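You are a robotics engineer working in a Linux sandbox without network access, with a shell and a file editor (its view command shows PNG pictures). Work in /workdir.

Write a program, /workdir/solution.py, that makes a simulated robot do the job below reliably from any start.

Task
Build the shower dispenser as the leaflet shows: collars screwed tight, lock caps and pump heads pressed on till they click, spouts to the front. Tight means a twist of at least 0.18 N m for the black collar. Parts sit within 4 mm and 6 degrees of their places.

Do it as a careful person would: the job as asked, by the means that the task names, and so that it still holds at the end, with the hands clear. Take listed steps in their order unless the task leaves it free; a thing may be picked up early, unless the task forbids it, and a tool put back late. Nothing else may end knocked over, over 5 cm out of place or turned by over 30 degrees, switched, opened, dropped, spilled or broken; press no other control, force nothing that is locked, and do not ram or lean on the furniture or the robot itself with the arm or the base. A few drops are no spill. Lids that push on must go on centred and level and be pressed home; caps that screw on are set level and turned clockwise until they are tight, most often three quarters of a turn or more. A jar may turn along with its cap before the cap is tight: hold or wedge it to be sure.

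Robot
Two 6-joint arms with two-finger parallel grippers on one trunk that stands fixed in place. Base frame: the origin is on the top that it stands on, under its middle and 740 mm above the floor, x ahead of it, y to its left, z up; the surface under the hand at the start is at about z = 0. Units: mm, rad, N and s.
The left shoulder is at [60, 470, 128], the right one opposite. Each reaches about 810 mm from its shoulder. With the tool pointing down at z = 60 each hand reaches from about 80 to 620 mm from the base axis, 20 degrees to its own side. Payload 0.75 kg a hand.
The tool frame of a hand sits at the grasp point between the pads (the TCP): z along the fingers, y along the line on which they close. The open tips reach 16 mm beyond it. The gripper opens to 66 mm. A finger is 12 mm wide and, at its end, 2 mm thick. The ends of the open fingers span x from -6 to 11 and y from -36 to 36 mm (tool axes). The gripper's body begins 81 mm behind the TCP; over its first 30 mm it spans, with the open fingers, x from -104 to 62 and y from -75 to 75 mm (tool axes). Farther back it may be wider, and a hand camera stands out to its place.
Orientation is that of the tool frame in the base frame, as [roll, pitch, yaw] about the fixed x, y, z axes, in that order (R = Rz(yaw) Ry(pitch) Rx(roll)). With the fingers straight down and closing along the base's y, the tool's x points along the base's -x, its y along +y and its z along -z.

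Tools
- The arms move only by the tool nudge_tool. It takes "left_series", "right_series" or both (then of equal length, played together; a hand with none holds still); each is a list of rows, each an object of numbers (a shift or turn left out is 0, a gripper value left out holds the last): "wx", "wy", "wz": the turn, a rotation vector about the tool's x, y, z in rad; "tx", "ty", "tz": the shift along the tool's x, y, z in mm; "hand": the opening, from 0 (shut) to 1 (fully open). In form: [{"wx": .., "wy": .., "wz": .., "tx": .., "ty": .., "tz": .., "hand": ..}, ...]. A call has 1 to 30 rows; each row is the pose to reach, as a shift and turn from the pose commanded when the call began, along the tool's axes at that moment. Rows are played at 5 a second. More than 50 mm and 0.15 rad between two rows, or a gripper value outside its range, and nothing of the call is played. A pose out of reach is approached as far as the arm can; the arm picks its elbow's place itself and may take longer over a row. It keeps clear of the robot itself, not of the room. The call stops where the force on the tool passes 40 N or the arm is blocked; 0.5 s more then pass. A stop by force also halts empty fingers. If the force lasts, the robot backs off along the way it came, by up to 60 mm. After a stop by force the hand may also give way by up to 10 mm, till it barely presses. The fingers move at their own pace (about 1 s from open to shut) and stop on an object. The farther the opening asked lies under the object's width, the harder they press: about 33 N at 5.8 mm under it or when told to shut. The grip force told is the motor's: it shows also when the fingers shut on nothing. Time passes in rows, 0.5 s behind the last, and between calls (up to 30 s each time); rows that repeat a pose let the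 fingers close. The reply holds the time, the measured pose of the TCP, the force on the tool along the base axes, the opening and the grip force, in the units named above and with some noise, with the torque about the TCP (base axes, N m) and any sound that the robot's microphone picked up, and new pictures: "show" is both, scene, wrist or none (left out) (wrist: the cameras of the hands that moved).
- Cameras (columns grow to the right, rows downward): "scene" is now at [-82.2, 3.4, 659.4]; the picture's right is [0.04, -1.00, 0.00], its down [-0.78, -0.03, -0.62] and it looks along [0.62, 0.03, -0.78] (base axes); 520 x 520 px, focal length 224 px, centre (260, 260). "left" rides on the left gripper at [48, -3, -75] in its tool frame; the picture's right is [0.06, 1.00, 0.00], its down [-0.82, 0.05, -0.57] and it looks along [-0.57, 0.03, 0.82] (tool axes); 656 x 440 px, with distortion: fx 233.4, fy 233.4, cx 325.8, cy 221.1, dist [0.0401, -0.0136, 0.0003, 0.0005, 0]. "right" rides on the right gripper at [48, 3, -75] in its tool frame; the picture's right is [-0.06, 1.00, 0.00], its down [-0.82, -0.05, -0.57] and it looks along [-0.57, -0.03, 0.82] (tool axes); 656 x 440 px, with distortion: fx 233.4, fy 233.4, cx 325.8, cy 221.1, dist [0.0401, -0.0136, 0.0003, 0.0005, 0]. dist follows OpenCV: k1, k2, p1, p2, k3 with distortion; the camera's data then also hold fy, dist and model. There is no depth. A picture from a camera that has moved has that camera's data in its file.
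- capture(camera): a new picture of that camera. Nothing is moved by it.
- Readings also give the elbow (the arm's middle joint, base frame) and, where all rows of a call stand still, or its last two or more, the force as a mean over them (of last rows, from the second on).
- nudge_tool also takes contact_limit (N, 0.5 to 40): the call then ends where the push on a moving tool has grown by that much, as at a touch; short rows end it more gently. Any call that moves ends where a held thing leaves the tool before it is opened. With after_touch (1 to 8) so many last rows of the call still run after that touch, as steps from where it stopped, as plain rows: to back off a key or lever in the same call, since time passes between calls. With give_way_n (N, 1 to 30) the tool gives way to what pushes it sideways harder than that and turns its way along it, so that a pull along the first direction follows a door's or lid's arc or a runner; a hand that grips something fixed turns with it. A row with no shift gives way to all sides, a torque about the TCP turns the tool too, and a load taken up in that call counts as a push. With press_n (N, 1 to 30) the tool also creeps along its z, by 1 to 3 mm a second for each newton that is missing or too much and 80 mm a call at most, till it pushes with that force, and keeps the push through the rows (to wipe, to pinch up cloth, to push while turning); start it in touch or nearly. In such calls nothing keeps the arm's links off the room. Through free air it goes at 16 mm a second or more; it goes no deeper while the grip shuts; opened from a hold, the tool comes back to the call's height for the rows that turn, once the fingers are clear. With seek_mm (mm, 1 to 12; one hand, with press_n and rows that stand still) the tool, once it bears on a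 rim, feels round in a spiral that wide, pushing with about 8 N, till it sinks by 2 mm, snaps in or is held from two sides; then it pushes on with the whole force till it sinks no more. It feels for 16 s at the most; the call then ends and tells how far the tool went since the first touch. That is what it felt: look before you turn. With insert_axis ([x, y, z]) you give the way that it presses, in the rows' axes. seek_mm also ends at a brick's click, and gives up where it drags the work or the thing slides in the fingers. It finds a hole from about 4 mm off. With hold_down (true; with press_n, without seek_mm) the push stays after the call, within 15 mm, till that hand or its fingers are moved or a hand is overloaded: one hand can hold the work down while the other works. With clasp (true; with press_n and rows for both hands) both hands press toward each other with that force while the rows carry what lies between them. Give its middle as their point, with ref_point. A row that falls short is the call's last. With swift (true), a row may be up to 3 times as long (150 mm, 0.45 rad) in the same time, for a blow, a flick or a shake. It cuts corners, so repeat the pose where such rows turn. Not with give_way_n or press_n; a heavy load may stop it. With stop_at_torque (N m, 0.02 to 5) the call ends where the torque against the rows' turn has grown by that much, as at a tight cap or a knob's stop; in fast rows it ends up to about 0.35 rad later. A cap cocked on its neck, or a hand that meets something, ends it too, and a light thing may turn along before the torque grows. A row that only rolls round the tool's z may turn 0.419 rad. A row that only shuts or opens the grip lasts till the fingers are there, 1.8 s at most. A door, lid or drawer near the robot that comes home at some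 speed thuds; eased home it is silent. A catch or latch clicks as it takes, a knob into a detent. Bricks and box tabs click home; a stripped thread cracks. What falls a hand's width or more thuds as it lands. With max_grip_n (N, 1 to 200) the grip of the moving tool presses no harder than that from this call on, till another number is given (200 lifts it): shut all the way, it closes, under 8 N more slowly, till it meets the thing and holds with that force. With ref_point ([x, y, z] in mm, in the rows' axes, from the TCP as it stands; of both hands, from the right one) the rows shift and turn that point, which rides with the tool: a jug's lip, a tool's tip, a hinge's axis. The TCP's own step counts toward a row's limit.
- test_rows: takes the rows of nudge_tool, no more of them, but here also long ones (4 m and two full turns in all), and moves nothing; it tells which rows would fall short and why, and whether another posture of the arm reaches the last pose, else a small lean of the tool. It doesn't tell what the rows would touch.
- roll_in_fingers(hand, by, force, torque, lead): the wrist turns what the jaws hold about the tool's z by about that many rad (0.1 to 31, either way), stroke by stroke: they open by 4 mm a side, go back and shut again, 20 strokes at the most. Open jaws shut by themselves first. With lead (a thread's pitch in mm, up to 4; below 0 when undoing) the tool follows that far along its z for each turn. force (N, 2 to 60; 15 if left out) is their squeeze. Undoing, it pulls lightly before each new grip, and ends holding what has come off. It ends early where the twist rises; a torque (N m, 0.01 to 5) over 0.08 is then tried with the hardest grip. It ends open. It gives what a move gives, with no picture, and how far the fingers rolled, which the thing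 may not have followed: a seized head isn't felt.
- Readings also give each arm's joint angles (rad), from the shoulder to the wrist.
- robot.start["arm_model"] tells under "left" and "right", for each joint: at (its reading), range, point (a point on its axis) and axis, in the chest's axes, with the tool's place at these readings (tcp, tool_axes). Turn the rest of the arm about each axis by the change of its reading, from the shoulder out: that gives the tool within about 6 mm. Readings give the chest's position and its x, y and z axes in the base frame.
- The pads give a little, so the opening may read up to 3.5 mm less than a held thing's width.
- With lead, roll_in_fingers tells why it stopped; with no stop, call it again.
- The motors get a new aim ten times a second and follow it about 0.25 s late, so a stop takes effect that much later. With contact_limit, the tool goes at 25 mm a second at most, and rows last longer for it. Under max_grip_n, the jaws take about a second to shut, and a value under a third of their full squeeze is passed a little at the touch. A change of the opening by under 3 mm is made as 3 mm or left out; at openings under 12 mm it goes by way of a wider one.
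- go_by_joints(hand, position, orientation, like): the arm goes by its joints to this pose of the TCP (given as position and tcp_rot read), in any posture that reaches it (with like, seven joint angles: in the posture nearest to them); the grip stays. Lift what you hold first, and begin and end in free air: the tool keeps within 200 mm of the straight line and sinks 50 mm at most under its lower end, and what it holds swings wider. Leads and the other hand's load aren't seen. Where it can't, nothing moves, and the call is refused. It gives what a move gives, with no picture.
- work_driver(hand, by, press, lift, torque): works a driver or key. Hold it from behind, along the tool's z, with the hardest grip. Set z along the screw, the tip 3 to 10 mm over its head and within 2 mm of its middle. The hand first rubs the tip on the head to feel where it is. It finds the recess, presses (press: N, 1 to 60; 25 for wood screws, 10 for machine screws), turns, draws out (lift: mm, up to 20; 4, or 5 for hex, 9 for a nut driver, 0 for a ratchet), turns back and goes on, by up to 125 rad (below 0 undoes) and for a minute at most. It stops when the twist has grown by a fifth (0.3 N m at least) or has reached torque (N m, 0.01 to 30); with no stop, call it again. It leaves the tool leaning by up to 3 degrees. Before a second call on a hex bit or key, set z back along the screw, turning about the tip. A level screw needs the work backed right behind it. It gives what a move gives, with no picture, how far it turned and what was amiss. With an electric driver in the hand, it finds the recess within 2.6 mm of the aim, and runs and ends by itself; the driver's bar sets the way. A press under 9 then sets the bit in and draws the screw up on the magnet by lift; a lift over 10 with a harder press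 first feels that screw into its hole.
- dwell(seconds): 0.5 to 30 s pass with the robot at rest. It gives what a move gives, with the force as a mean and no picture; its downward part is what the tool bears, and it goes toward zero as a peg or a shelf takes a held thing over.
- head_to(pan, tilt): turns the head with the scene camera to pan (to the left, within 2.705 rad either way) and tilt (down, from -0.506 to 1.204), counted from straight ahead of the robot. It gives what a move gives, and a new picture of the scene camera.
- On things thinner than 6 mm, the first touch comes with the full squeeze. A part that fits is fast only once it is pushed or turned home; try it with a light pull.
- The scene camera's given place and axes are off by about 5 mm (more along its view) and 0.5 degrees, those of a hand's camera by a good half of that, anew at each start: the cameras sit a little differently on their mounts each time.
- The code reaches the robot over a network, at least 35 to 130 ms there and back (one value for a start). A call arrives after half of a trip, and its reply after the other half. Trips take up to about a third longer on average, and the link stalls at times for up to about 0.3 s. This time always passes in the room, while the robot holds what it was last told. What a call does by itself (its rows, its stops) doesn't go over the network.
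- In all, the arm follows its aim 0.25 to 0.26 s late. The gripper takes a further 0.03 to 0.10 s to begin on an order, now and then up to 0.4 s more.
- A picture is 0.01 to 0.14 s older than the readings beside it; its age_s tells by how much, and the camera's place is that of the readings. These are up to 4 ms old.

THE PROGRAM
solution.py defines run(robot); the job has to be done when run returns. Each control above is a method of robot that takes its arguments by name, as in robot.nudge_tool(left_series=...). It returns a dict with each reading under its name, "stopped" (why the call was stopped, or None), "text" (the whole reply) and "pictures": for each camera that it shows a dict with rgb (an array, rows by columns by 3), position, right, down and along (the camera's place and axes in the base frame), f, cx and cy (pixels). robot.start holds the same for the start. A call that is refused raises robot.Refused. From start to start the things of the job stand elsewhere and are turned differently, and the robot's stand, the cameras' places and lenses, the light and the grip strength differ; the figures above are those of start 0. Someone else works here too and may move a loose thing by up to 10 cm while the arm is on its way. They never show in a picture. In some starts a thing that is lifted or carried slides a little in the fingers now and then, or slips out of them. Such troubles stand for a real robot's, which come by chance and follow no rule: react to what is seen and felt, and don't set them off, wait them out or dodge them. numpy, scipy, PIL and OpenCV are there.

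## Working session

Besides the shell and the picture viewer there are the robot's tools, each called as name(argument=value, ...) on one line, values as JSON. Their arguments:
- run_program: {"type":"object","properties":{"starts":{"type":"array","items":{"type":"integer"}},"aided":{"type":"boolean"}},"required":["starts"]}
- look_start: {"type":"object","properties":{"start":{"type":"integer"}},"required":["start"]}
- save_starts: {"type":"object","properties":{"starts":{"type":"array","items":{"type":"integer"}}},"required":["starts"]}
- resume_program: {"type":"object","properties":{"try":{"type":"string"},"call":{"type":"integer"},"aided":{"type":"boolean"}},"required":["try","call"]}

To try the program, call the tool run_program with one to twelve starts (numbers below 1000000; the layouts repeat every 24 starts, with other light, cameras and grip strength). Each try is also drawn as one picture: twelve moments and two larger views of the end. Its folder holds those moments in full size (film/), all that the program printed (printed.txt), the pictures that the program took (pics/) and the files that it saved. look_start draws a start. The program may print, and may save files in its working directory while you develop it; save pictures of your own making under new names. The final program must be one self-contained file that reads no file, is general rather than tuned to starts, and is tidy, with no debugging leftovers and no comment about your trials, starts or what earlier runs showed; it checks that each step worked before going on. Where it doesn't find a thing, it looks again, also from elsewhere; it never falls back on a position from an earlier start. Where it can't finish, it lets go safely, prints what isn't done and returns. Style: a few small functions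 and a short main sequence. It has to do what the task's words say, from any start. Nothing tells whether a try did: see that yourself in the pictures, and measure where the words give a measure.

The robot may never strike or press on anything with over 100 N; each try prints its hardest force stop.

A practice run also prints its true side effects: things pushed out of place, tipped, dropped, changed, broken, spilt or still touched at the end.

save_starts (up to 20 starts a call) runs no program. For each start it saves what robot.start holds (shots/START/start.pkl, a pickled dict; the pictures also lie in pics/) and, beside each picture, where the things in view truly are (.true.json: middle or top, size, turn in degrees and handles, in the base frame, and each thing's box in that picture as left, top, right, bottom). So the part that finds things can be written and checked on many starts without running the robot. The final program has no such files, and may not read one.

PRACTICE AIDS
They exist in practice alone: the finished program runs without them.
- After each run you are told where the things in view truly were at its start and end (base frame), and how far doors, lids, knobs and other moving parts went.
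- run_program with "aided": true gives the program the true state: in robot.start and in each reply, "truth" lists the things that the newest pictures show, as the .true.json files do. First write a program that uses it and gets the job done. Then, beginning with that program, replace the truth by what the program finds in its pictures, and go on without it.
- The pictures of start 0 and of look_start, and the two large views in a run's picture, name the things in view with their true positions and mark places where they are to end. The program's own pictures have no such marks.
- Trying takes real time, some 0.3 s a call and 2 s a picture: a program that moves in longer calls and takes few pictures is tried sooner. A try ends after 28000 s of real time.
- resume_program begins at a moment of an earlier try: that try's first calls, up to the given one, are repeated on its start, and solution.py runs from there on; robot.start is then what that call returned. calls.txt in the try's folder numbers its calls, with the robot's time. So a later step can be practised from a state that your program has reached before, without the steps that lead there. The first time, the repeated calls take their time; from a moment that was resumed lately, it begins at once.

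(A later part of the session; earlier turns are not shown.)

```bash
cd /workdir && cat src/a_geom.py src/b_vision.py
```

```text
"""Builds the shower dispenser: finds each part, fits its outline in the hand cameras, and sets it in place.

Lengths are in mm and angles in rad. A pose is a 4 x 4 matrix in the robot's base frame.
"""
import copy
import itertools
from dataclasses import dataclass

import cv2
import numpy as np
from numpy.linalg import inv, norm
from scipy.optimize import least_squares
from scipy.spatial import ConvexHull
from scipy.spatial.transform import Rotation


class Trouble(Exception):
    """A step that did not work out."""


# ---------------------------------------------------------------- geometry

def frame(shift=(0, 0, 0), turn=(0, 0, 0)):
    pose = np.eye(4)
    pose[:3, :3] = cv2.Rodrigues(np.array(turn, float))[0]
    pose[:3, 3] = shift
    return pose


def upright(x, y, z=0.0, yaw=0.0):
    return frame((x, y, z), (0, 0, yaw))


def raised(pose, height):
    return upright(0, 0, height) @ pose


def twist(pose):
    """The shift and the rotation vector of a pose."""
    return np.r_[pose[:3, 3], Rotation.from_matrix(pose[:3, :3]).as_rotvec()]


def gap(pose, goal):
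    """The shift and the turn, along the base axes, that lead from a pose to the goal."""
    return np.r_[goal[:3, 3] - pose[:3, 3], twist(goal @ inv(pose))[3:]]


def shifted(pose, step):
    moved = frame(turn=step[3:]) @ pose
    moved[:3, 3] = pose[:3, 3] + step[:3]
    return moved


def yaw_of(pose):
    return np.arctan2(pose[1, 0] - pose[0, 1], pose[0, 0] + pose[1, 1])


def lean_of(pose):
    return np.arccos(np.clip(pose[2, 2], -1, 1))


def wrap(angle, period=2 * np.pi):
    return (angle + period / 2) % period - period / 2


def apply(pose, points):
    return np.asarray(points, float) @ pose[:3, :3].T + pose[:3, 3]


class Solid:
    """A convex body: corners, face planes, and edges with the normals of the two faces that meet in each.

    Lines, such as the rims of holes, are further edges that show from above. A body may be lines alone.
    """

    def __init__(self, points=(), lines=()):
        self.points, self.planes = np.reshape(points, (-1, 3)).astype(float), np.zeros((0, 4))
        self.edges, self.normals = np.zeros((0, 2), int), np.zeros((0, 2, 3))
        if len(points):
            hull = ConvexHull(self.points)
            normals = hull.equations[:, :3]
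            rows = np.array([(face[k - 1], face[k - 2], i, j) for i, face in enumerate(hull.simplices)
                             for k, j in enumerate(hull.neighbors[i]) if i < j and normals[i] @ normals[j] < 0.9999])
            self.planes, self.edges, self.normals = np.unique(hull.equations.round(5), axis=0), rows[:, :2], normals[rows[:, 2:]]
        for line in lines:
            self.edges = np.vstack([self.edges, len(self.points) + np.arange(len(line) - 1)[:, None] + (0, 1)])
            self.normals = np.vstack([self.normals, np.tile([[0, 0, 1], [0, 0, -1]], (len(line) - 1, 1, 1))])
            self.points = np.vstack([self.points, line])

    def moved(self, pose):
        other = copy.copy(self)
        other.points = apply(pose, self.points)
        other.normals = self.normals @ pose[:3, :3].T
        other.planes = self.planes @ inv(pose)
        return other

    def distance(self, points):
        return (points @ self.planes[:, :3].T + self.planes[:, 3]).max(-1)

    def hides(self, eye, points, margin=0.7):
        if not len(self.planes):
            return np.zeros(len(points), bool)
        rate = (points - eye) @ self.planes[:, :3].T + 1e-9
        meets = (margin - self.planes[:, 3] - self.planes[:, :3] @ eye) / rate
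        return np.where(rate < 0, meets, 0).max(1) < np.where(rate > 0, meets, 1).min(1).clip(max=1)


def circle(radius, z, y=0.0):
    return [(radius * np.cos(a), y + radius * np.sin(a), z) for a in np.linspace(0, 2 * np.pi, 29)]


def rounded_square(half, radius, z):
    corner = [(half - radius + radius * np.cos(a), half - radius + radius * np.sin(a), z) for a in np.linspace(0, np.pi / 2, 4)]
    return [point for k in range(4) for point in apply(upright(0, 0, 0, k * np.pi / 2), corner)]


def lathe(*profile, y=0.0, bore=None):
    """A round solid from (radius, height) pairs, with the rim of a bore in its top."""
    return Solid([p for radius, z in profile for p in circle(radius, z, y)], [circle(bore, profile[-1][1], y)] if bore else ())


def block(x, y, z, lines=()):
    return Solid(list(itertools.product(x, y, z)), lines)


def placed(solids, pose):
    return [solid.moved(pose) for solid in solids]


# ---------------------------------------------------------------- outlines in pictures

class View:
    """A picture, freed of distortion, with its camera's pose and the solids that stand in front of everything."""

    def __init__(self, picture, pose=None, hiders=()):
        self.focal, self.centre = picture["f"], np.array([picture["cx"], picture["cy"]])
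        lens = np.array([[self.focal, 0, self.centre[0]], [0, self.focal, self.centre[1]], [0, 0, 1]])
        rgb = np.asarray(picture["rgb"], np.float32)
        self.size = np.array(rgb.shape[1::-1])
        maps = cv2.initUndistortRectifyMap(lens, np.array(picture.get("dist", [0] * 5), float), None, lens,
                                           rgb.shape[1::-1], cv2.CV_32FC1)
        self.rgb = cv2.GaussianBlur(cv2.remap(rgb, *maps, cv2.INTER_CUBIC, borderMode=cv2.BORDER_REPLICATE), (0, 0), 0.6)
        self.grain = 0.6 + np.median(norm(self.rgb[2:] - self.rgb[:-2], axis=2))
        logs = np.log(self.rgb.clip(0) + 12)
        self.tones = logs[..., [1, 0, 2]] - logs[..., 1:2] * np.float32([0, 1, 1])
        if pose is None:
            axes = Rotation.from_matrix(np.array([picture[k] for k in ("right", "down", "along")]).T)
            pose = frame(picture["position"], axes.as_rotvec())
        self.picture, self.pose, self.hiders, self._ridges = picture, pose, list(hiders), None

    def project(self, points):
        seen = apply(inv(self.pose), points)
        return seen[..., :2] / np.maximum(seen[..., 2:], 1.0) * self.focal + self.centre

    def on_level(self, pixels, z):
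        """Where the rays through these pixels meet the level plane at height z."""
        flat = (np.asarray(pixels, float) - self.centre) / self.focal
        rays = np.concatenate([flat, np.ones_like(flat[..., :1])], -1) @ self.pose[:3, :3].T
        return self.pose[:3, 3] + rays * (z - self.pose[2, 3]) / np.minimum(rays[..., 2:], -1e-3)

    def inside(self, pixels, border=8):
        return ((pixels > border) & (pixels < self.size - border)).all(-1)

    def ridges(self):
        """For each of eight directions, how clearly each pixel lies on an edge that faces that way."""
        if self._ridges is None:
            dx, dy = (cv2.Sobel(self.rgb, cv2.CV_32F, *d, scale=0.25) for d in ((1, 0), (0, 1)))
            slopes = [norm(np.float32(np.cos(a)) * dx + np.float32(np.sin(a)) * dy, axis=2) for a in np.arange(8) * np.pi / 8]
            self._ridges = np.array([cv2.GaussianBlur((s - slopes[k - 4]).clip(0) / (s + np.float32(5 * self.grain)), (0, 0), 1.2)
                                     for k, s in enumerate(slopes)])
        return self._ridges


def outline(view, solids, hiders, spacing=3.0):
    """Points along the edges of the solids that the view shows, and the edges' directions."""
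    eye, found = view.pose[:3, 3], []
    for k, solid in enumerate(solids):
        a, b = solid.points[solid.edges.T]
        facing = ((eye - a)[:, None] * solid.normals).sum(2) > 0
        sharp = (solid.normals[:, 0] * solid.normals[:, 1]).sum(1) < 0.5
        shown = (facing[:, 0] != facing[:, 1]) | (facing.all(1) & sharp)
        lengths = np.minimum(norm(view.project(a) - view.project(b), axis=1), 900) * shown
        ends = np.cumsum(lengths)
        marks = np.arange(spacing / 2, ends[-1], spacing)
        i = np.searchsorted(ends, marks)
        share = (ends[i] - marks) / lengths[i]
        found.append(np.c_[a[i] + share[:, None] * (b - a)[i], (b - a)[i], np.full(len(i), k)])
    found = np.vstack(found)
    found = found[view.inside(view.project(found[:, :3])) & (apply(inv(view.pose), found[:, :3])[:, 2] > 15)]
    for k, solid in enumerate([*solids, *hiders, *view.hiders]):
        found = found[(found[:, 6] == k) | ~solid.hides(eye, found[:, :3])]
    return found[:, :3], found[:, 3:6] / norm(found[:, 3:6], axis=1, keepdims=True)


def linearise(view, points, directions, pivot):
    """Pixels and edge normals of the points, and how the pixels move as the pivot shifts and turns."""
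    pixels = view.project(points)
    along = view.project(points + 0.01 * directions) - pixels
    normals = along[:, ::-1] * (1, -1) / (norm(along, axis=1, keepdims=True) + 1e-12)
    rates = [(view.project(apply(pivot @ frame(d[:3], d[3:]) @ inv(pivot), points)) - pixels) * 1e4 for d in 1e-4 * np.eye(6)]
    return pixels, normals, np.stack(rates, -1)


def nearest_edges(view, pixels, normals, reach):
    """How far along each normal the clearest nearby edge lies, and its weight from 0 to 1."""
    steps = np.arange(-reach - 1.5, reach + 1.6, 0.5)
    profile = 0
    for aside in (-1, 0, 1):
        line = pixels[:, None] + steps[:, None] * normals[:, None] + aside * (normals[:, ::-1] * (1, -1))[:, None]
        profile += cv2.remap(view.rgb, line.astype(np.float32), None, cv2.INTER_LINEAR, borderMode=cv2.BORDER_REPLICATE) / 3
    slope, steps = norm(profile[:, 3:] - profile[:, :-3], axis=2), steps[1:-2] + 0.25
    before, here, after = slope[:, :-2], slope[:, 1:-1], slope[:, 2:]
    clear = (here / (here + 6 * view.grain)) * (here >= before) * (here > after) * (here > 1.5 * view.grain)
    pick = np.arange(len(pixels)), np.argmax(clear * np.exp(-0.5 * (steps[1:-1] / reach) ** 2), 1)
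    bend = np.minimum(before[pick] - 2 * here[pick] + after[pick], -1e-6)
    return steps[1:-1][pick[1]] + 0.25 * np.clip((before[pick] - after[pick]) / bend, -1, 1), clear[pick]


def coarse_search(view, pixels, normals, rates, spread):
    """The step within about twice the spread that lays the most of the outline on edges."""
    few = slice(None, None, 1 + len(pixels) // 200)
    pixels, rates = pixels[few], rates[few]
    facing = np.round(np.arctan2(normals[few, 1], normals[few, 0]) * 8 / np.pi).astype(int) % 8
    dice = np.random.default_rng(0)
    fine = np.minimum(spread / 2, 2 / (np.sqrt((rates ** 2).sum(1).mean(0)) + 1e-9))
    steps = dice.uniform(-2, 2, (int(np.clip(np.prod(2 * spread / fine) / 10, 400, 20000)), 6)) * spread
    for scale in (1.0, 0.5, 0.25, 0):
        at = np.rint(pixels + (steps @ rates.reshape(-1, 6).T).reshape(len(steps), -1, 2)).astype(int).clip(0, view.size - 1)
        scores = view.ridges()[facing, at[..., 1], at[..., 0]].mean(1) - 0.003 * ((steps / spread) ** 2).sum(1)
        best = steps[np.argsort(-scores)[:20]]
        steps = np.vstack([best, np.repeat(best, 30, 0) + dice.normal(size=(600, 6)) * fine * scale])
    return best[0]


class Fit:
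    """Lays solids over a view. They may shift and turn about the pivot's axes by about the given spread.

    move carries them to where they are seen; match is the share of their outline that lies on edges there.
    """

    def __init__(self, view, solids, pivot, spread, hiders=(), search=True):
        spread = np.array(spread, float)
        self.step, self.move, self.match, self.count = np.zeros(6), np.eye(4), 0.0, 0
        self.covariance = np.diag(spread ** 2)
        for reach in [0] * search + [3, 2, 1.5, 1.5]:
            points, directions = outline(view, placed(solids, self.move), hiders)
            if len(points) < 12:
                self.match = 0.0
                return
            pixels, normals, rates = linearise(view, points, directions, pivot @ frame(self.step[:3]))
            if reach:
                self.refine(*nearest_edges(view, pixels, normals, reach), (normals[..., None] * rates).sum(1), spread, reach / 3)
            else:
                self.step = coarse_search(view, pixels, normals, rates, spread)
            self.move = pivot @ frame(self.step[:3], self.step[3:]) @ inv(pivot)

    def refine(self, offsets, clear, rates, spread, scale):
        change = np.zeros(6)
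        for _ in range(5):
            misses = offsets - rates @ change
            weighted = rates.T * clear / (1 + (misses / scale) ** 2) / (2 * scale) ** 2
            self.covariance = inv(weighted @ rates + np.diag(spread ** -2))
            change = self.covariance @ (weighted @ offsets - self.step / spread ** 2)
        self.step = self.step + change
        self.match, self.count = float(np.mean((np.abs(misses) < 0.8) & (clear > 0.25))), len(offsets)
```

```bash
cd /workdir && cat src/c_arm.py src/d_parts.py
```

```text
# ---------------------------------------------------------------- arms

OPEN = 66.0
REACH = 596.0
STIFFNESS = np.array([43, 265, 227, 10, 37, 10]) * 1000.0
MOUNTS = {"left": frame((47.7, -3.1, -75.3), (-0.4902, -0.4616, 1.4601)),
          "right": frame((47.7, 3.1, -75.3), (-0.4691, -0.4982, 1.5746))}
FINGER = [(-1.1, 0, 16), (8.6, 0, 16), (8.6, 2, 16), (-1.1, 2, 16), (18.6, 24.3, -34.6), (-31, 8, -62), (-31, 30, -62),
          (0, 30, -66), (19, 5.5, -34.6)]
KNUCKLE = [(x, y, z) for y in (7, 27) for x, z in ((24.5, -44), (26, -64), (-20, -64), (17, -33))]
FINGER_LINES = [[(-2.1, 0.3, 13.3), (-21.1, 5.6, -37.9)], [(0.8, 0, 16), (6.6, 0, 16)], [(9.1, 3.1, 13.5), (16.6, 19.8, -24.5)]]


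def both_fingers(points, width):
    return [(np.array(points) + (0, width / 2, 0)) * (1, side, 1) for side in (1, -1)]


def pointing(point, heading, tilt=0.0):
    """A tool pose with the fingers down, swung toward the heading by the tilt; the camera is on the near side."""
    return upright(*point, heading) @ frame(turn=(0, np.pi - tilt, 0))


class Arm:
    """One arm. Its joints are: swing, shoulder, elbow, forearm roll, wrist bend and tool roll.

    The readings are off by joint offsets and a shift, which are learnt from pictures of the dispenser's base.
    """

    def __init__(self, robot, side):
        self.robot, self.side = robot, side
        model = robot.start["arm_model"][side]
        chest = np.eye(4)
        chest[:3] = np.c_[np.transpose(robot.start["chest axes"]), robot.start["chest position"]]
        shoulder, elbow, wrist, tcp = np.array([*(model["point"][k] for k in (1, 3, 5)), model["tcp"]])
        self.root = chest @ frame(shoulder)
        self.shoulder = self.root[:3, 3]
        self.links = norm(elbow - shoulder), norm(wrist - elbow), norm(tcp - wrist)
        self.errors, self.sightings, self.mount = np.zeros(9), [], MOUNTS[side]
        self.way, self.trim = np.zeros(6), np.zeros((2, 6))
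        tool = frame(tcp, Rotation.from_matrix(np.transpose(model["tool_axes"])).as_rotvec())
        joints = self.unchain(chest @ tool)
        self.signs = np.sign((np.delete(model["axis"], 2, 0) @ chest[:3, :3].T * self.chain(joints)[1][3:].T).sum(1))
        self.zeros = joints - self.signs * np.delete(model["at"], 2)
        self.load, self.held = None, np.eye(4)
        self.read(robot.start)
        self.aim, self.lost = self.joints, True

    def chain(self, joints):
        """The tool's pose at these joint angles, and its rate of change with each."""
        pose, axes, points = self.root, [], []
        for angle, axis, length in zip(joints, (2, 1, 1, 2, 1, 2), (0, *self.links[:2], 0, self.links[2], 0)):
            axes.append(pose[:3, axis])
            points.append(pose[:3, 3])
            pose = pose @ frame(turn=angle * np.eye(3)[axis]) @ frame((0, 0, length))
        return pose, np.c_[np.cross(axes, pose[:3, 3] - np.array(points)), axes].T

    def unchain(self, pose):
        upper, fore, hand = self.links
        pose = inv(self.root) @ pose
        x, y, z = apply(pose, (0, 0, -hand))
        elbow = np.arccos(np.clip((x * x + y * y + z * z - upper ** 2 - fore ** 2) / (2 * upper * fore), -1, 1))
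        shoulder = np.arctan2(np.hypot(x, y), z) - np.arctan2(fore * np.sin(elbow), upper + fore * np.cos(elbow))
        swing = np.arctan2(y, x)
        r = inv(upright(0, 0, 0, swing) @ frame(turn=(0, shoulder + elbow, 0))) @ pose
        return np.array([swing, shoulder, elbow, np.arctan2(r[1, 2], r[0, 2]), lean_of(r), np.arctan2(r[2, 1], -r[2, 0])])

    def pose_at(self, joints, errors):
        return frame(errors[6:]) @ self.chain(joints + errors[:6])[0]

    def joints_for(self, pose):
        return self.unchain(frame(-self.errors[6:]) @ pose) - self.errors[:6]

    @property
    def pose(self):
        return self.pose_at(self.joints, self.errors)

    def span(self, pose):
        """How far the wrist is from the shoulder at this tool pose."""
        return norm(apply(pose, (0, 0, -self.links[2])) - self.shoulder - self.errors[6:])

    def within_reach(self, pose):
        """The pose, with the tool leant outward as far as the arm needs to get there."""
        axis = np.cross(pose[:3, 3] - self.shoulder, (0, 0, 1))
        for _ in range(200):
            if self.span(pose) <= REACH:
                return pose
            pose = shifted(pose, np.r_[0, 0, 0, 0.005 * axis / norm(axis)])
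        raise Trouble(f"the {self.side} arm cannot reach that far")

    def read(self, reply):
        """Takes in a reply. The joint readings are coarse, so they are refined with the pose reading."""
        joints = self.zeros + self.signs * np.delete(reply[self.side + "_joint angles"], 2)
        pose, rates = self.chain(joints)
        told = frame(reply[self.side + "_position"], Rotation.from_euler("xyz", reply[self.side + "_tcp_rot"]).as_rotvec())
        weighted = rates.T * np.repeat([1e-4, 1.0], 3)
        self.joints = joints + np.linalg.solve(weighted @ rates + np.eye(6), weighted @ gap(pose, told))
        self.width, self.reply = reply[self.side + "_width"], reply
        if self.load:
            self.load.pose = self.pose @ self.held

    def lag(self, joints, way):
        """How far the command has to lead each joint against friction and sag, as it moves the given way."""
        lever = -self.chain(joints)[1][2] / 1000
        ahead = np.array([2.8, 9.6 - 27.7 * lever[1] + 33.3 * lever[4], 1.3, 2.9, 2.1, 3.0]) / 1000 + self.trim[0]
        behind = np.array([-2.8, 3.7 - 102 * lever[1] + 66.5 * lever[4], -13.5, -2.9, -4.4 - 19.5 * lever[4], -3.0]) / 1000 + self.trim[1]
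        return (ahead * (1 + way) + behind * (1 - way)) / 2

    def rows(self, aims):
        """Rows that lead through the commanded joint angles, each within the limits of a step."""
        path, last = [], self.aim
        for aim in aims:
            step = gap(self.chain(last)[0], self.chain(aim)[0])
            count = int(max(norm(step[:3]) / 42, norm(step[3:]) / 0.13)) + 1
            path += [last + (aim - last) * (k + 1) / count for k in range(count)]
            last = aim
        return path

    def play(self, aims, opening=None, **limits):
        """Sends commanded joint angles to the arm; tells whether it got through them all."""
        path = self.rows(aims)
        for first in range(0, len(path), 30):
            origin, part = inv(self.chain(self.aim)[0]), path[first:first + 30]
            series = [dict(zip(("tx", "ty", "tz", "wx", "wy", "wz"), twist(origin @ self.chain(aim)[0]).tolist())) for aim in part]
            for row in series if opening is not None else ():
                row["hand"] = min(1.0, opening / OPEN)
            self.read(self.robot.nudge_tool(**{self.side + "_series": series}, **limits))
            self.aim = part[-1]
            if self.reply["stopped"] or "out of reach" in self.reply["text"]:
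                self.aim, self.lost = self.joints, True
                if self.load and self.width < self.load.kind.width - 6:
                    raise Trouble(f"the {self.load.kind.name} slipped out of the fingers")
                return False
        return True

    def follow(self, path, push=0.0, free=True, **options):
        """Goes through joint angles, bearing down with the push (N). In free air the lag's trim is learnt."""
        last, aims, self.way = self.joints, [], np.zeros(6)
        for joints in path:
            self.way = np.clip(self.way + (joints - last) / 0.0015, -1, 1)
            aims.append(joints + self.lag(joints, self.way) - push * self.chain(joints)[1][2] / STIFFNESS)
            last = joints
        done = self.play(aims, **options)
        if done and free and not self.lost:
            driven = np.array([self.way == 1, self.way == -1])
            self.trim += driven * (0.4 * np.clip(last - self.joints, -0.005, 0.005) - 0.25 * self.trim)
        return done

    def path(self, start, goal, pace=35.0):
        """Joint angles along a straight way, at most pace mm apart, easing in and out while the wrist turns evenly."""
        ends = np.array([self.joints_for(start), self.joints_for(goal)])
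        length = max(norm(gap(start, goal)[:3]) / pace, np.abs(ends[1] - ends[0]).max() / 0.13)
        path = []
        for time in np.linspace(0, 1, int(1.5 * length) + 4)[1:]:
            share = time * time * (3 - 2 * time)
            pose = self.pose_at((1 - share, share) @ ends, self.errors)
            point = (1 - share) * start[:3, 3] + share * goal[:3, 3]
            swings = [np.arctan2(*(p - self.shoulder)[1::-1]) for p in (pose[:3, 3], point)]
            path.append(self.joints_for(self.within_reach(shifted(pose, np.r_[point - pose[:3, 3], 0, 0, swings[1] - swings[0]]))))
        return path

    def plumb(self, start, rise, pace=8.0):
        """Joint angles along a way straight up or down."""
        times = np.linspace(0, 1, int(1.5 * abs(rise) / pace) + 3)[1:]
        return [self.joints_for(self.within_reach(raised(start, rise * t * t * (3 - 2 * t)))) for t in times]

    def go(self, path):
        """A move through free air."""
        if not self.follow(path):
            raise Trouble(f"the {self.side} arm was stopped: {self.reply['stopped']}")

    def settle(self, goal, point=(0, 0, 0), within=0.5, turn=0.01, tries=4):
        """Brings a point of the tool to where the goal has it; the light wrist joints take the finest steps."""
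        goal = self.within_reach(goal)
        for _ in range(tries):
            miss = gap(self.pose @ frame(point), goal @ frame(point))
            if norm(miss[:2]) < within and abs(miss[2]) < 3 * within and norm(miss[3:]) < turn:
                return
            step = self.joints_for(goal) - self.joints
            if np.abs(step).max() < 0.03:
                pose, rates = self.chain(self.joints + self.errors[:6])
                rates[:3] += np.cross(rates[3:].T, pose[:3, :3] @ point).T
                weights = np.array([1, 1, 0.33, *[within / turn] * 3])
                used = (np.abs(step) > 0.0035) | (np.arange(6) > 2)
                step = np.linalg.lstsq(weights[:, None] * rates * used, weights * miss, rcond=None)[0]
            self.follow([self.joints + share * step for share in (0.5, 0.85, 1)])

    def regain(self):
        """Tells the arm its command afresh, in free air, after a call that left it unknown."""
        if self.lost:
            aim = self.joints + self.lag(self.joints, self.way)
            pose = self.chain(aim)[0]
            self.read(self.robot.go_by_joints(hand=self.side, position=pose[:3, 3].tolist(), like=self.reply[self.side + "_joint angles"],
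                                              orientation=Rotation.from_matrix(pose[:3, :3]).as_euler("xyz").tolist()))
            self.aim, self.lost = aim, False

    def grip(self, opening):
        self.play([self.aim], opening)

    def view(self, picture, joints):
        tool = self.pose_at(joints, self.errors)
        fingers = [Solid(points) for piece in (FINGER, KNUCKLE) for points in both_fingers(piece, self.width)]
        return View(picture, tool @ self.mount, placed(fingers, tool))

    def look(self):
        self.play([self.aim], show="wrist")
        return self.view(self.reply["pictures"][self.side], self.joints)

    def find_mount(self, pictures):
        """Fixes the camera's place on the hand from the open fingers' edges in these pictures."""
        lines = [Solid(lines=both_fingers(line, self.width)) for line in FINGER_LINES]
        drawn = MOUNTS[self.side]
        fits = [Fit(View(picture, drawn), lines, drawn, (4, 4, 4, 0.003, 0.003, 0.003)) for picture in pictures]
        step = np.median([fit.step for fit in fits if fit.match > 0.6] or [np.zeros(6)], axis=0)
        self.mount = drawn @ inv(frame(step[:3], step[3:]))

    def learn(self, joints, view, fit, pivot):
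        """Refines the joint offsets with a view, taken at these joints, in which the base was fitted about the pivot."""
        noise = fit.covariance + np.diag(np.array([0.6, 0.6, 0.6, 0.003, 0.003, 0.003]) ** 2)
        self.sightings.append((joints, inv(pivot) @ fit.move @ pivot, inv(pivot) @ view.pose, pivot, inv(np.linalg.cholesky(noise))))
        self.calibrate()

    def calibrate(self):
        spread = np.array([0.04, 0.03, 0.03, 0.03, 0.04, 0.04, 12, 12, 5])

        def misses(errors):
            seen = [weights @ twist(inv(pivot) @ self.pose_at(joints, errors) @ self.mount @ inv(camera) @ move)
                    for joints, move, camera, pivot, weights in self.sightings]
            return np.r_[np.ravel(seen), errors / spread]

        self.errors = least_squares(misses, self.errors, loss="soft_l1", x_scale=spread).x


# ---------------------------------------------------------------- the things and their shapes

@dataclass(eq=False)
class Kind:
    """A shape, with its origin in the middle of the face that it stands on, and how it is found and handled."""
    name: str
    solids: list                    # the first is its main body
    tone: tuple                     # against the table, as logarithms: brightness, red over green, blue over green
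    period: float = 0.0             # the least turn after which it looks the same; 0 if it is round
    shade: float = 0.35             # how much its brightness counts
    bare: float = 1.0               # how much of the table around it is bare
    rest: float = 0.0               # how high its origin lies where it is laid out
    stand: tuple = ()               # the solids that it lies on there
    tries: tuple = ((0, 0, 0),)     # x, y and yaw, from a rough pose, at which its outline is tried
    tips: tuple = (0, 0, 4)         # where the fingers take it: between them, and at the height of their tips
    width: float = 0.0              # across the grip
    room: float = 6.0               # between it and each open finger
    headings: tuple = tuple(range(0, 360, 15))      # of its grips, in degrees
    tilts: tuple = (-12, 0, 12, 24, 35)
    stages: tuple = ()              # heights over its place at which it is lined up on the way in
    snap: float = 0.0               # how far it has to be pressed home with force

    @property
    def opening(self):
        return self.width + 2 * self.room

    @property
    def top(self):
        return max(solid.points[:, 2].max() for solid in self.solids)


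@dataclass(eq=False)
class Thing:
    kind: Kind
    pose: np.ndarray
    source: np.ndarray = None       # where it was last picked up

    @property
    def solids(self):
        return placed(self.kind.solids, self.pose)


POCKETS = {"green": 80.0, "orange": 0.0, "purple": -80.0}
TONES = {"green": (-0.42, -0.58, -0.34), "orange": (-0.55, 0.52, -0.86), "purple": (-0.92, 0.3, 0.63)}
POSTS = (128.0, -128.0)
HANGERS = (56.0, 0.0, -56.0)
TURNS = [(0, 0, k * np.pi / 8) for k in range(16)]

BASE = Kind("base", [block((-55, 45.3), (-150.5, 150.5), (3.5, 5)),
                     *(block((-30.2, 30.2), (y - 30.2, y + 30.2), (4, 33.9)) for y in POCKETS.values()),
                     *(block((-41.3, -30), (y - 30, y + 30), (4, 22.7)) for y in POCKETS.values()),
                     *(lathe((7.8, 4), (7.8, 88.5), y=y) for y in POSTS),
                     *(lathe((4, 88), (4, 105.3), (2, 107.2), y=y) for y in POSTS)], (-1.5, -0.08, 0.15), 2 * np.pi)
LEAFLET = Kind("leaflet", [block((0, 1), (-215, 215), (0, 305)).moved(frame(turn=(0, 0.53, 0)))], (0.05, -0.03, 0.13), 2 * np.pi,
               shade=0.15, bare=0.3, tries=[(x, y, 0) for x in (-40, 0, 40) for y in (-50, 0, 50)])
RACK = Kind("pump rack", [block((-21.7, 21.7), (-84.5, 84.5), (0, 101.5))], (-0.36, 0.19, -0.35), np.pi)
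BOTTLES = {colour: Kind(colour + " bottle",
                        [Solid(rounded_square(25.2, 6, 0) + rounded_square(25.2, 6, 75.6) + rounded_square(22.6, 4, 81)),
                         lathe((12, 81), (12, 105), (11, 106), bore=9)],
                        tone, np.pi / 2, bare=0.3, tries=TURNS[:4], tips=(0, 0, 86), width=24, room=8, stages=(37,))
           for colour, tone in TONES.items()}
PLATES = {colour: Kind(colour + " name plate", [block((-3.5, 3.5), (-26, 26), (0, 36))], tone, 2 * np.pi, bare=0.1, rest=4,
                       stand=[block((-14, 14), (-34, 34), (-4, 10))], tips=(-2.5, 0, 25), width=52, room=2.5, headings=(0,),
                       tilts=(26, 33), stages=(34,)) for colour, tone in TONES.items()}
BAR = Kind("lock bar", [block((-21, 21), (-142, 142), (0, 8), [*(circle(13.6, 8, y) for y in POCKETS.values()),
                                                              *(circle(4.6, 8, y) for y in POSTS)])],
           (-0.27, -0.01, 0.06), np.pi, shade=0.2, rest=12, stand=[block((-30, 30), (y - 7, y + 7), (-12, 0)) for y in (35, -35)],
           tries=[(0, y, 0) for y in (-70, -35, 0, 35, 70)], tips=(0, 0, -0.5), width=42, room=4, headings=(90, 270), stages=(28,))
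CAP = Kind("lock cap", [lathe((9, 0), (9, 15.5), (5, 17.5), (1, 18))], (-0.9, 0.7, -0.16), width=18, stages=(16,), snap=6)
PUMP = Kind("pump", [lathe((6.8, 1), (6.8, 23.5)), lathe((11.9, 0), (11.9, 1.5)), lathe((3.5, 23), (3.5, 31.5)),
                     lathe((2.5, -93.5), (2.5, -10))], (0.0, -0.03, 0.13), rest=101.5, tips=(0, 0, 5), width=13.6,
            tilts=(0, 12, 24, 35, 43, 50), stages=(102, 30))
COLLAR = Kind("collar", [lathe((16, 0), (16, 18), bore=7.5)], (-1.35, 0, 0.07), width=32, room=5, stages=(50,))
HEAD = Kind("pump head", [lathe((9.6, 0), (10.3, 5.4), (10.3, 17), (6, 20.3), (1, 21)),
                          lathe((2.4, 10), (2.4, 32.6)).moved(frame((0, 0, 14), (0, -np.pi / 2, 0)))], (-0.45, 0.02, 0), 2 * np.pi,
            tries=TURNS, tips=(0, 0, 5), width=20.6, headings=(0, 18, -18, 180, 162, -162), stages=(15,), snap=6)
```

```bash
cd /workdir && cat src/e_find.py src/f_plan.py src/g_bench.py
```

```text
# ---------------------------------------------------------------- finding things in a view

TABLE = ((0, 620), (-640, 640))


def likeness(contrast, kind):
    """How well colour contrasts agree with the kind's, from 0 to 1."""
    weights = np.float32([kind.shade, 1, 1])
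    contrast, tone = contrast * weights, np.float32(kind.tone) * weights
    amount = np.maximum(contrast @ tone / (tone @ tone), 1e-3)
    aside = norm(contrast - amount[..., None] * tone, axis=-1) / (0.04 + 0.3 * norm(contrast, axis=-1))
    return np.exp(-aside ** 2 - 1.5 * np.log(amount) ** 2)


def grid(area, step):
    return np.array([(x, y, 0) for x in np.arange(*area[0], step) for y in np.arange(*area[1], step)])


def tones_at(view, pixels):
    """The colours at these pixels against the table's."""
    def pick(at):
        at = np.rint(at).clip(0, view.size - 1).astype(int)
        return view.tones[at[..., 1], at[..., 0]]

    table = view.project(grid(((50, 520), (-560, 560)), 16))
    table = pick(table[view.inside(table)])
    return pick(pixels) - np.median(table[table[:, 0] >= np.percentile(table[:, 0], 40)], axis=0)


def colour_scores(view, kind, pose, shifts):
    """How clearly a patch of the kind's colour and size shows on the table at the pose, for each of the shifts."""
    body = kind.solids[0].points
    sizes, axes = np.linalg.eigh(np.cov(body.T, bias=True))
    spokes = np.vstack([axes.T * np.sqrt(sizes)[:, None] * side for side in (1, -1)])
    ends = view.project(shifts[:, None] + apply(pose, body.mean(0) + spokes))
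    middle = ends.mean(1, keepdims=True)
    ellipse = np.linalg.cholesky((ends - middle).transpose(0, 2, 1) @ (ends - middle) / 2 + 0.5 * np.eye(2))
    pattern = np.array(circle(0.45, 0)[:-1:4] + circle(0.85, 0)[:-1:2] + circle(1.8, 0)[:-1])[:, :2]
    tones = tones_at(view, middle + pattern @ ellipse.transpose(0, 2, 1))
    bare = (norm(tones[:, 21:, 1:], axis=2) < 0.075) & (tones[:, 21:, 0] > -0.6)
    tones[..., 0] -= (tones[:, 21:, 0] * bare).sum(1, keepdims=True) / (bare.sum(1, keepdims=True) + 1e-3)
    like = likeness(tones, kind)
    return (like[:, :21].mean(1) - like[:, 21:].mean(1)) * np.minimum(1, bare.mean(1) / kind.bare) * view.inside(middle[:, 0])


def proposals(view, kind, area, known, count):
    """The poses within the area that look most like the kind by colour, and are not behind known solids."""
    body = kind.solids[0].points
    short, long = np.sort(np.ptp(body, axis=0)[:2])
    shifts = grid(area, np.clip(short / 5, 3.5, 15))
    yaws = np.radians(range(-30, 31, 10)) if long > 1.5 * short else [0.0]
    scores = np.array([colour_scores(view, kind, upright(0, 0, kind.rest, yaw), shifts) for yaw in yaws])
    best, found = scores.max(0), []
    while len(found) < count and best.max() > 0.04:
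        i = best.argmax()
        pose = upright(*shifts[i, :2], kind.rest, yaws[scores[:, i].argmax()])
        if not any(solid.hides(view.pose[:3, 3], apply(pose, [body.mean(0)]))[0] for solid in [*known, *view.hiders]):
            found.append(pose)
        best[norm(shifts - shifts[i], axis=1) < np.clip(short, 20, 50)] = 0
    return found


def fit_standing(view, kind, pose, known, slack):
    """The best fit of a thing that stands within about the slack of the pose, however it is turned."""
    spread = (slack, slack, 0.7, 0.003, 0.003, 0.11 * bool(kind.period) + 1e-4)
    starts = [pose @ upright(x, y, 0, yaw) for x, y, yaw in kind.tries]
    fits = [(Fit(view, placed(kind.solids, start), start, spread, known), start) for start in starts]
    fit, start = max(fits, key=lambda pair: pair[0].match)
    start = fit.move @ start
    fit = Fit(view, placed(kind.solids, start), start, np.multiply(spread, (0.4, 0.4, 1, 1, 1, 0.4)), known)
    return fit.match * fit.count / (fit.count + 12), fit.move @ start


def spot(view, kind, known, guess=None):
    """The likeliest pose of such a thing, near the guess if there is one, and how well its outline matches there."""
    size = np.ptp(kind.solids[0].points, axis=0).max()
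    area = TABLE if guess is None else guess[:2, 3:] + (-125, 125)
    found = [(0.0, 0.0, None)]
    for pose in proposals(view, kind, area, known, 6 if guess is None else 3) + [guess] * (guess is not None):
        match, pose = fit_standing(view, kind, pose, known, np.clip(size / 12, 3 if guess is None else 5, 20))
        colour = colour_scores(view, kind, pose, np.zeros((1, 3)))[0]
        if colour > 0.05 or norm(kind.tone[1:]) < 0.3:
            far = 0 if guess is None else norm(gap(guess, pose)[:2]) / 120
            found.append((np.sqrt(max(colour, 0) + 0.1) * (0.15 + match ** 2) / (1 + far ** 2), match, pose))
    return max(found, key=lambda entry: entry[0])[1:]


# ---------------------------------------------------------------- choosing grips

HOVER = 45.0
ROBOT = [lathe((50, 0), (50, 12)), lathe((25, 0), (25, 500)).moved(frame(turn=(0, -0.25, 0))),
         *(lathe(*profile, y=y).moved(frame((60, 0, 0))) for y in (470, -470)
           for profile in (((100, 0), (100, 20)), ((55, 0), (55, 150))))]
HAND_BOXES = [((-33, 33), (-75, 75), (-81,)), ((-33, 33), (-75, 75), (-120,)), ((44, 68), (-22, 22), (-74, -100)),
              ((-115, -40), (-30, 30), (-95, -147))]
HAND = np.array([(x, y, z) for xs, ys, zs in HAND_BOXES for z in zs
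                 for x in np.linspace(*xs, 1 + int(np.ptp(xs) / 10)) for y in np.linspace(*ys, 1 + int(np.ptp(ys) / 10))])


def dots(solids):
    """Points along the edges of solids, a few mm apart."""
    ends = [solid.points[edge] for solid in solids for edge in solid.edges]
    return np.unique(np.vstack([np.linspace(a, b, 2 + int(norm(b - a) / 6)) for a, b in ends]).round(), axis=0)


FINGER_DOTS = dots([Solid(FINGER), Solid(KNUCKLE)])


def clearances(arm, tool, opening, obstacles, load=np.zeros((0, 3))):
    """How far the hand, the forearm and the points of a load stay from the table and from each obstacle."""
    swing, shoulder = arm.joints_for(tool)[:2]
    elbow = apply(arm.root @ frame(turn=(0, 0, swing)) @ frame(turn=(0, shoulder, 0)), (0, 0, arm.links[0]))
    limb = np.linspace(apply(tool, (0, 0, -arm.links[2])), elbow, 10)
    fine = apply(tool, np.vstack([*both_fingers(FINGER_DOTS, opening), load]))
    points = np.vstack([fine, apply(tool, HAND), limb])
    padding = np.repeat([0, 4, 45], [len(fine), len(HAND), len(limb)])
    return np.array([(points[:, 2] - padding).min(), *((solid.distance(points) - padding).min() for solid in obstacles)])


def strain(arm, tool):
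    """How awkward the arm's posture is at a tool pose; infinite where it cannot be taken."""
    _, _, elbow, forearm, bend, roll = arm.joints_for(tool)
    if arm.span(tool) > REACH or elbow > 2.8 or not 0.2 < bend < 2.05 or abs(forearm) > 1.3 or abs(roll) > 2.3:
        return np.inf
    return 0.3 * roll ** 2 + 0.5 * forearm ** 2 + (max(arm.span(tool) - 565, 0) / 25) ** 2 + (max(0.45 - bend, 0) / 0.2) ** 2


def crowding(arm, tool, opening, obstacles):
    """How cramped the hand is at a tool pose; infinite where it would touch something."""
    gaps = clearances(arm, tool, opening, obstacles)
    return np.inf if gaps.min() < 1 else np.sum((np.maximum(12 - gaps[1:], 0) / 6) ** 2)


def grip_on(kind, heading, tilt):
    """The tool's pose in a part's own frame, for a heading and a tilt in degrees."""
    tool = pointing(kind.tips, np.radians(heading), np.radians(tilt)) @ frame((-2.5 if tilt else 0, 0, -9))
    return raised(tool, kind.tips[2] - apply(tool, FINGER)[:, 2].min())


@dataclass
class Plan:
    cost: float
    arm: Arm
    grip: np.ndarray        # the tool in the part's frame
    spin: np.ndarray        # the turn of the part at its goal that leaves it looking the same


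def best_plan(arms, kind, start, goal, obstacles, tilts=None):
    """The easiest way for one arm to take a part from the start to the goal, or None."""
    known = {}

    def cached(rate, arm, tool, *more):
        key = rate, arm.side, (tool.round(2) + 0).tobytes()
        if key not in known:
            known[key] = rate(arm, tool, *more)
        return known[key]

    def posture(arm, tool):
        return strain(arm, tool) + strain(arm, raised(tool, max(HOVER, kind.stages[0])))

    spins = [upright(0, 0, 0, yaw) for yaw in np.arange(0, 6.28, kind.period or np.pi / 12)]
    plans = []
    for arm, tilt, heading in itertools.product(arms, tilts or kind.tilts, kind.headings):
        grip = grip_on(kind, heading, tilt)
        cost = cached(posture, arm, start @ grip) + (tilt / 20) ** 2
        plans += [Plan(cost + cached(posture, arm, goal @ spin @ grip), arm, grip, spin) for spin in spins if cost < np.inf]
    best = Plan(np.inf, None, None, None)
    for plan in sorted(plans, key=lambda plan: plan.cost):
        if plan.cost >= best.cost:
            break
        plan.cost += sum(cached(crowding, plan.arm, pose @ plan.grip, kind.opening, obstacles) for pose in (start, goal @ plan.spin))
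        best = min(best, plan, key=lambda plan: plan.cost)
    return best if best.arm else None


# ---------------------------------------------------------------- the bench: what is where, and getting about

LAID_OUT = [*BOTTLES.values(), RACK, LEAFLET, BAR, *PLATES.values(), *[CAP] * 2, *[COLLAR] * 3, *[HEAD] * 3]
PANS = (0.0, 0.4, -0.4)
BASE_VIEWS = ((0, 25, 150, 200), (40, 15, 110, 190), (-35, 40, 200, 190), (0, 5, 60, 185), (70, 20, 120, 185), (0, 45, 260, 230),
              (20, 35, 170, 210), (-20, 20, 110, 200))


class Bench:
    """The robot's two arms and all that it knows of the things before it."""

    def __init__(self, robot):
        self.robot, self.arms = robot, [Arm(robot, side) for side in ("left", "right")]
        self.built, self.fixed, self.loose = [], [], []
        self.stands, self.mistaken, self.surveys = {}, [], 0

    def solids(self, without=None):
        things = [thing for thing in self.built + self.fixed + self.loose if thing is not without]
        return ROBOT + [solid for thing in things for solid in thing.solids] + sum(self.stands.values(), [])

    def travel(self, arm, goal):
        """Goes up, across and down to the goal, no higher than it takes for the hand and its load to clear everything."""
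        goal, obstacles = arm.within_reach(goal), self.solids(arm.load)
        points = dots(placed(arm.load.kind.solids, arm.held)) if arm.load else np.zeros((0, 3))
        for height in max(arm.pose[2, 3], goal[2, 3]) + np.arange(0, 220, 15):
            start, end = (arm.within_reach(raised(pose, height - pose[2, 3])) for pose in (arm.pose, goal))
            across = arm.path(start, end)
            if all(clearances(arm, arm.pose_at(joints, arm.errors), arm.width, obstacles, points).min() > 14 for joints in across):
                up = arm.path(arm.pose, start, 20) if height > arm.pose[2, 3] + 1 else []
                down = arm.path(end, goal, 15) if height > goal[2, 3] + 1 else []
                return arm.go(up + across + down)
        raise Trouble(f"no clear way for the {arm.side} arm")

    def park(self, but=None):
        """Takes the arms to the sides of the table, out of each other's way and out of the head's view."""
        for arm in self.arms:
            side = np.sign(arm.shoulder[1])
            rest = pointing(arm.shoulder + (260, 40 * side, 130), 0.15 * side)
            if arm is not but and norm(gap(arm.pose, rest)[:3]) > 40:
                arm.regain()
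                self.travel(arm, rest)

    def register(self, view):
        """The move that carries the built-up dispenser to where a hand's view shows it."""
        solids = [solid for thing in self.built for solid in thing.solids]
        hiders = [solid for thing in self.loose for solid in thing.solids]
        for scale in (1, 3):
            fit = Fit(view, solids, view.pose, scale * np.array([2, 2, 2, 0.008, 0.008, 0.008]), hiders)
            if fit.match > 0.5:
                return fit.move
        raise Trouble("the dispenser is not seen where it should be")

    def survey(self):
        """Looks over the table with the head, each time from another side, and notes where everything stands."""
        self.park()
        view = View(self.robot.head_to(pan=PANS[self.surveys % len(PANS)], tilt=1.0)["pictures"]["scene"])
        self.surveys += 1
        if not self.built:
            match, pose = spot(view, BASE, ROBOT)
            if match < 0.4:
                raise Trouble("the dispenser's base is not found")
            self.built.append(Thing(BASE, upright(*pose[:2, 3], 0, yaw_of(pose))))
        base = self.built[0]
        fit = Fit(view, base.solids, base.pose, (5, 5, 8, 0.003, 0.003, 0.015), [s for t in self.built[1:] for s in t.solids])
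        view.pose = inv(fit.move) @ view.pose
        self.loose = [thing for thing in self.loose if thing.kind is PUMP]
        for kind in LAID_OUT:
            if sum(thing.kind is kind for thing in self.built + self.fixed + self.loose) < LAID_OUT.count(kind):
                match, pose = spot(view, kind, self.solids() + self.mistaken)
                if pose is not None:
                    self.note(Thing(kind, pose))

    def note(self, thing):
        (self.fixed if thing.kind in (RACK, LEAFLET) else self.loose).append(thing)
        if thing.kind is RACK:
            self.loose += [Thing(PUMP, thing.pose @ upright(0, y, PUMP.rest)) for y in HANGERS]

    def calibrate(self, arm):
        """Learns the camera's place on the hand and the arm's offsets, from views of the base."""
        base, seen = self.built[0], []
        bearing = np.arctan2(*(base.pose[:3, 3] - arm.shoulder)[1::-1])
        self.park(but=arm)
        for swing, tilt, back, height in BASE_VIEWS:
            heading = bearing - np.sign(bearing) * np.radians(swing)
            point = apply(upright(*base.pose[:2, 3], 0, heading), (-back, 0, height))
            tool = arm.within_reach(pointing(point, heading, np.radians(tilt)))
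            if len(seen) < 6 and strain(arm, tool) < np.inf and clearances(arm, tool, OPEN, self.solids()).min() > 25:
                self.travel(arm, tool)
                seen.append((arm.look().picture, arm.joints))
        arm.find_mount([picture for picture, _ in seen])
        hiders = [solid for thing in self.loose for solid in thing.solids]
        for picture, joints in seen + seen:
            if not any(joints is sighting[0] for sighting in arm.sightings):
                view = arm.view(picture, joints)
                pivot = frame(arm.pose_at(joints, arm.errors)[:3, 3])
                fit = Fit(view, base.solids, pivot, np.repeat((5, 0.02) if arm.sightings else (8, 0.05), 3), hiders)
                if fit.match > 0.6:
                    arm.learn(joints, view, fit, pivot)
        if len(arm.sightings) < 3:
            raise Trouble(f"the {arm.side} hand's camera does not find the base")

    def locate(self, view, part):
        """Updates a loose part and its neighbours from a hand's view."""
        match, pose = spot(view, part.kind, self.solids(part) + placed(part.kind.stand, part.pose), part.pose)
        if match < 0.4:
            self.mistaken += placed([lathe((20, 0), (20, 20))], part.pose)
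            self.loose.remove(part)
            raise Trouble(f"the {part.kind.name} is not where it was seen")
        part.pose = pose
        for other in self.loose + self.fixed:
            if other is not part and norm(gap(other.pose, pose)[:2]) < 130:
                match, better = fit_standing(view, other.kind, other.pose, self.solids(other), 4)
                other.pose = better if match > 0.6 else other.pose

    def free_spots(self):
        """Bare places on the table that both arms reach, the roomiest first."""
        spots = grid(((110, 300), (-140, 141)), 20) + (0, 0, 5)
        room = np.min([solid.distance(spots) for solid in self.solids()], axis=0)
        ranks = np.argsort(norm(spots - (200, 0, 0), axis=1) / 10 - np.minimum(room, 70))
        return [spots[i, :2] for i in ranks[:12] if room[i] > 38]
```

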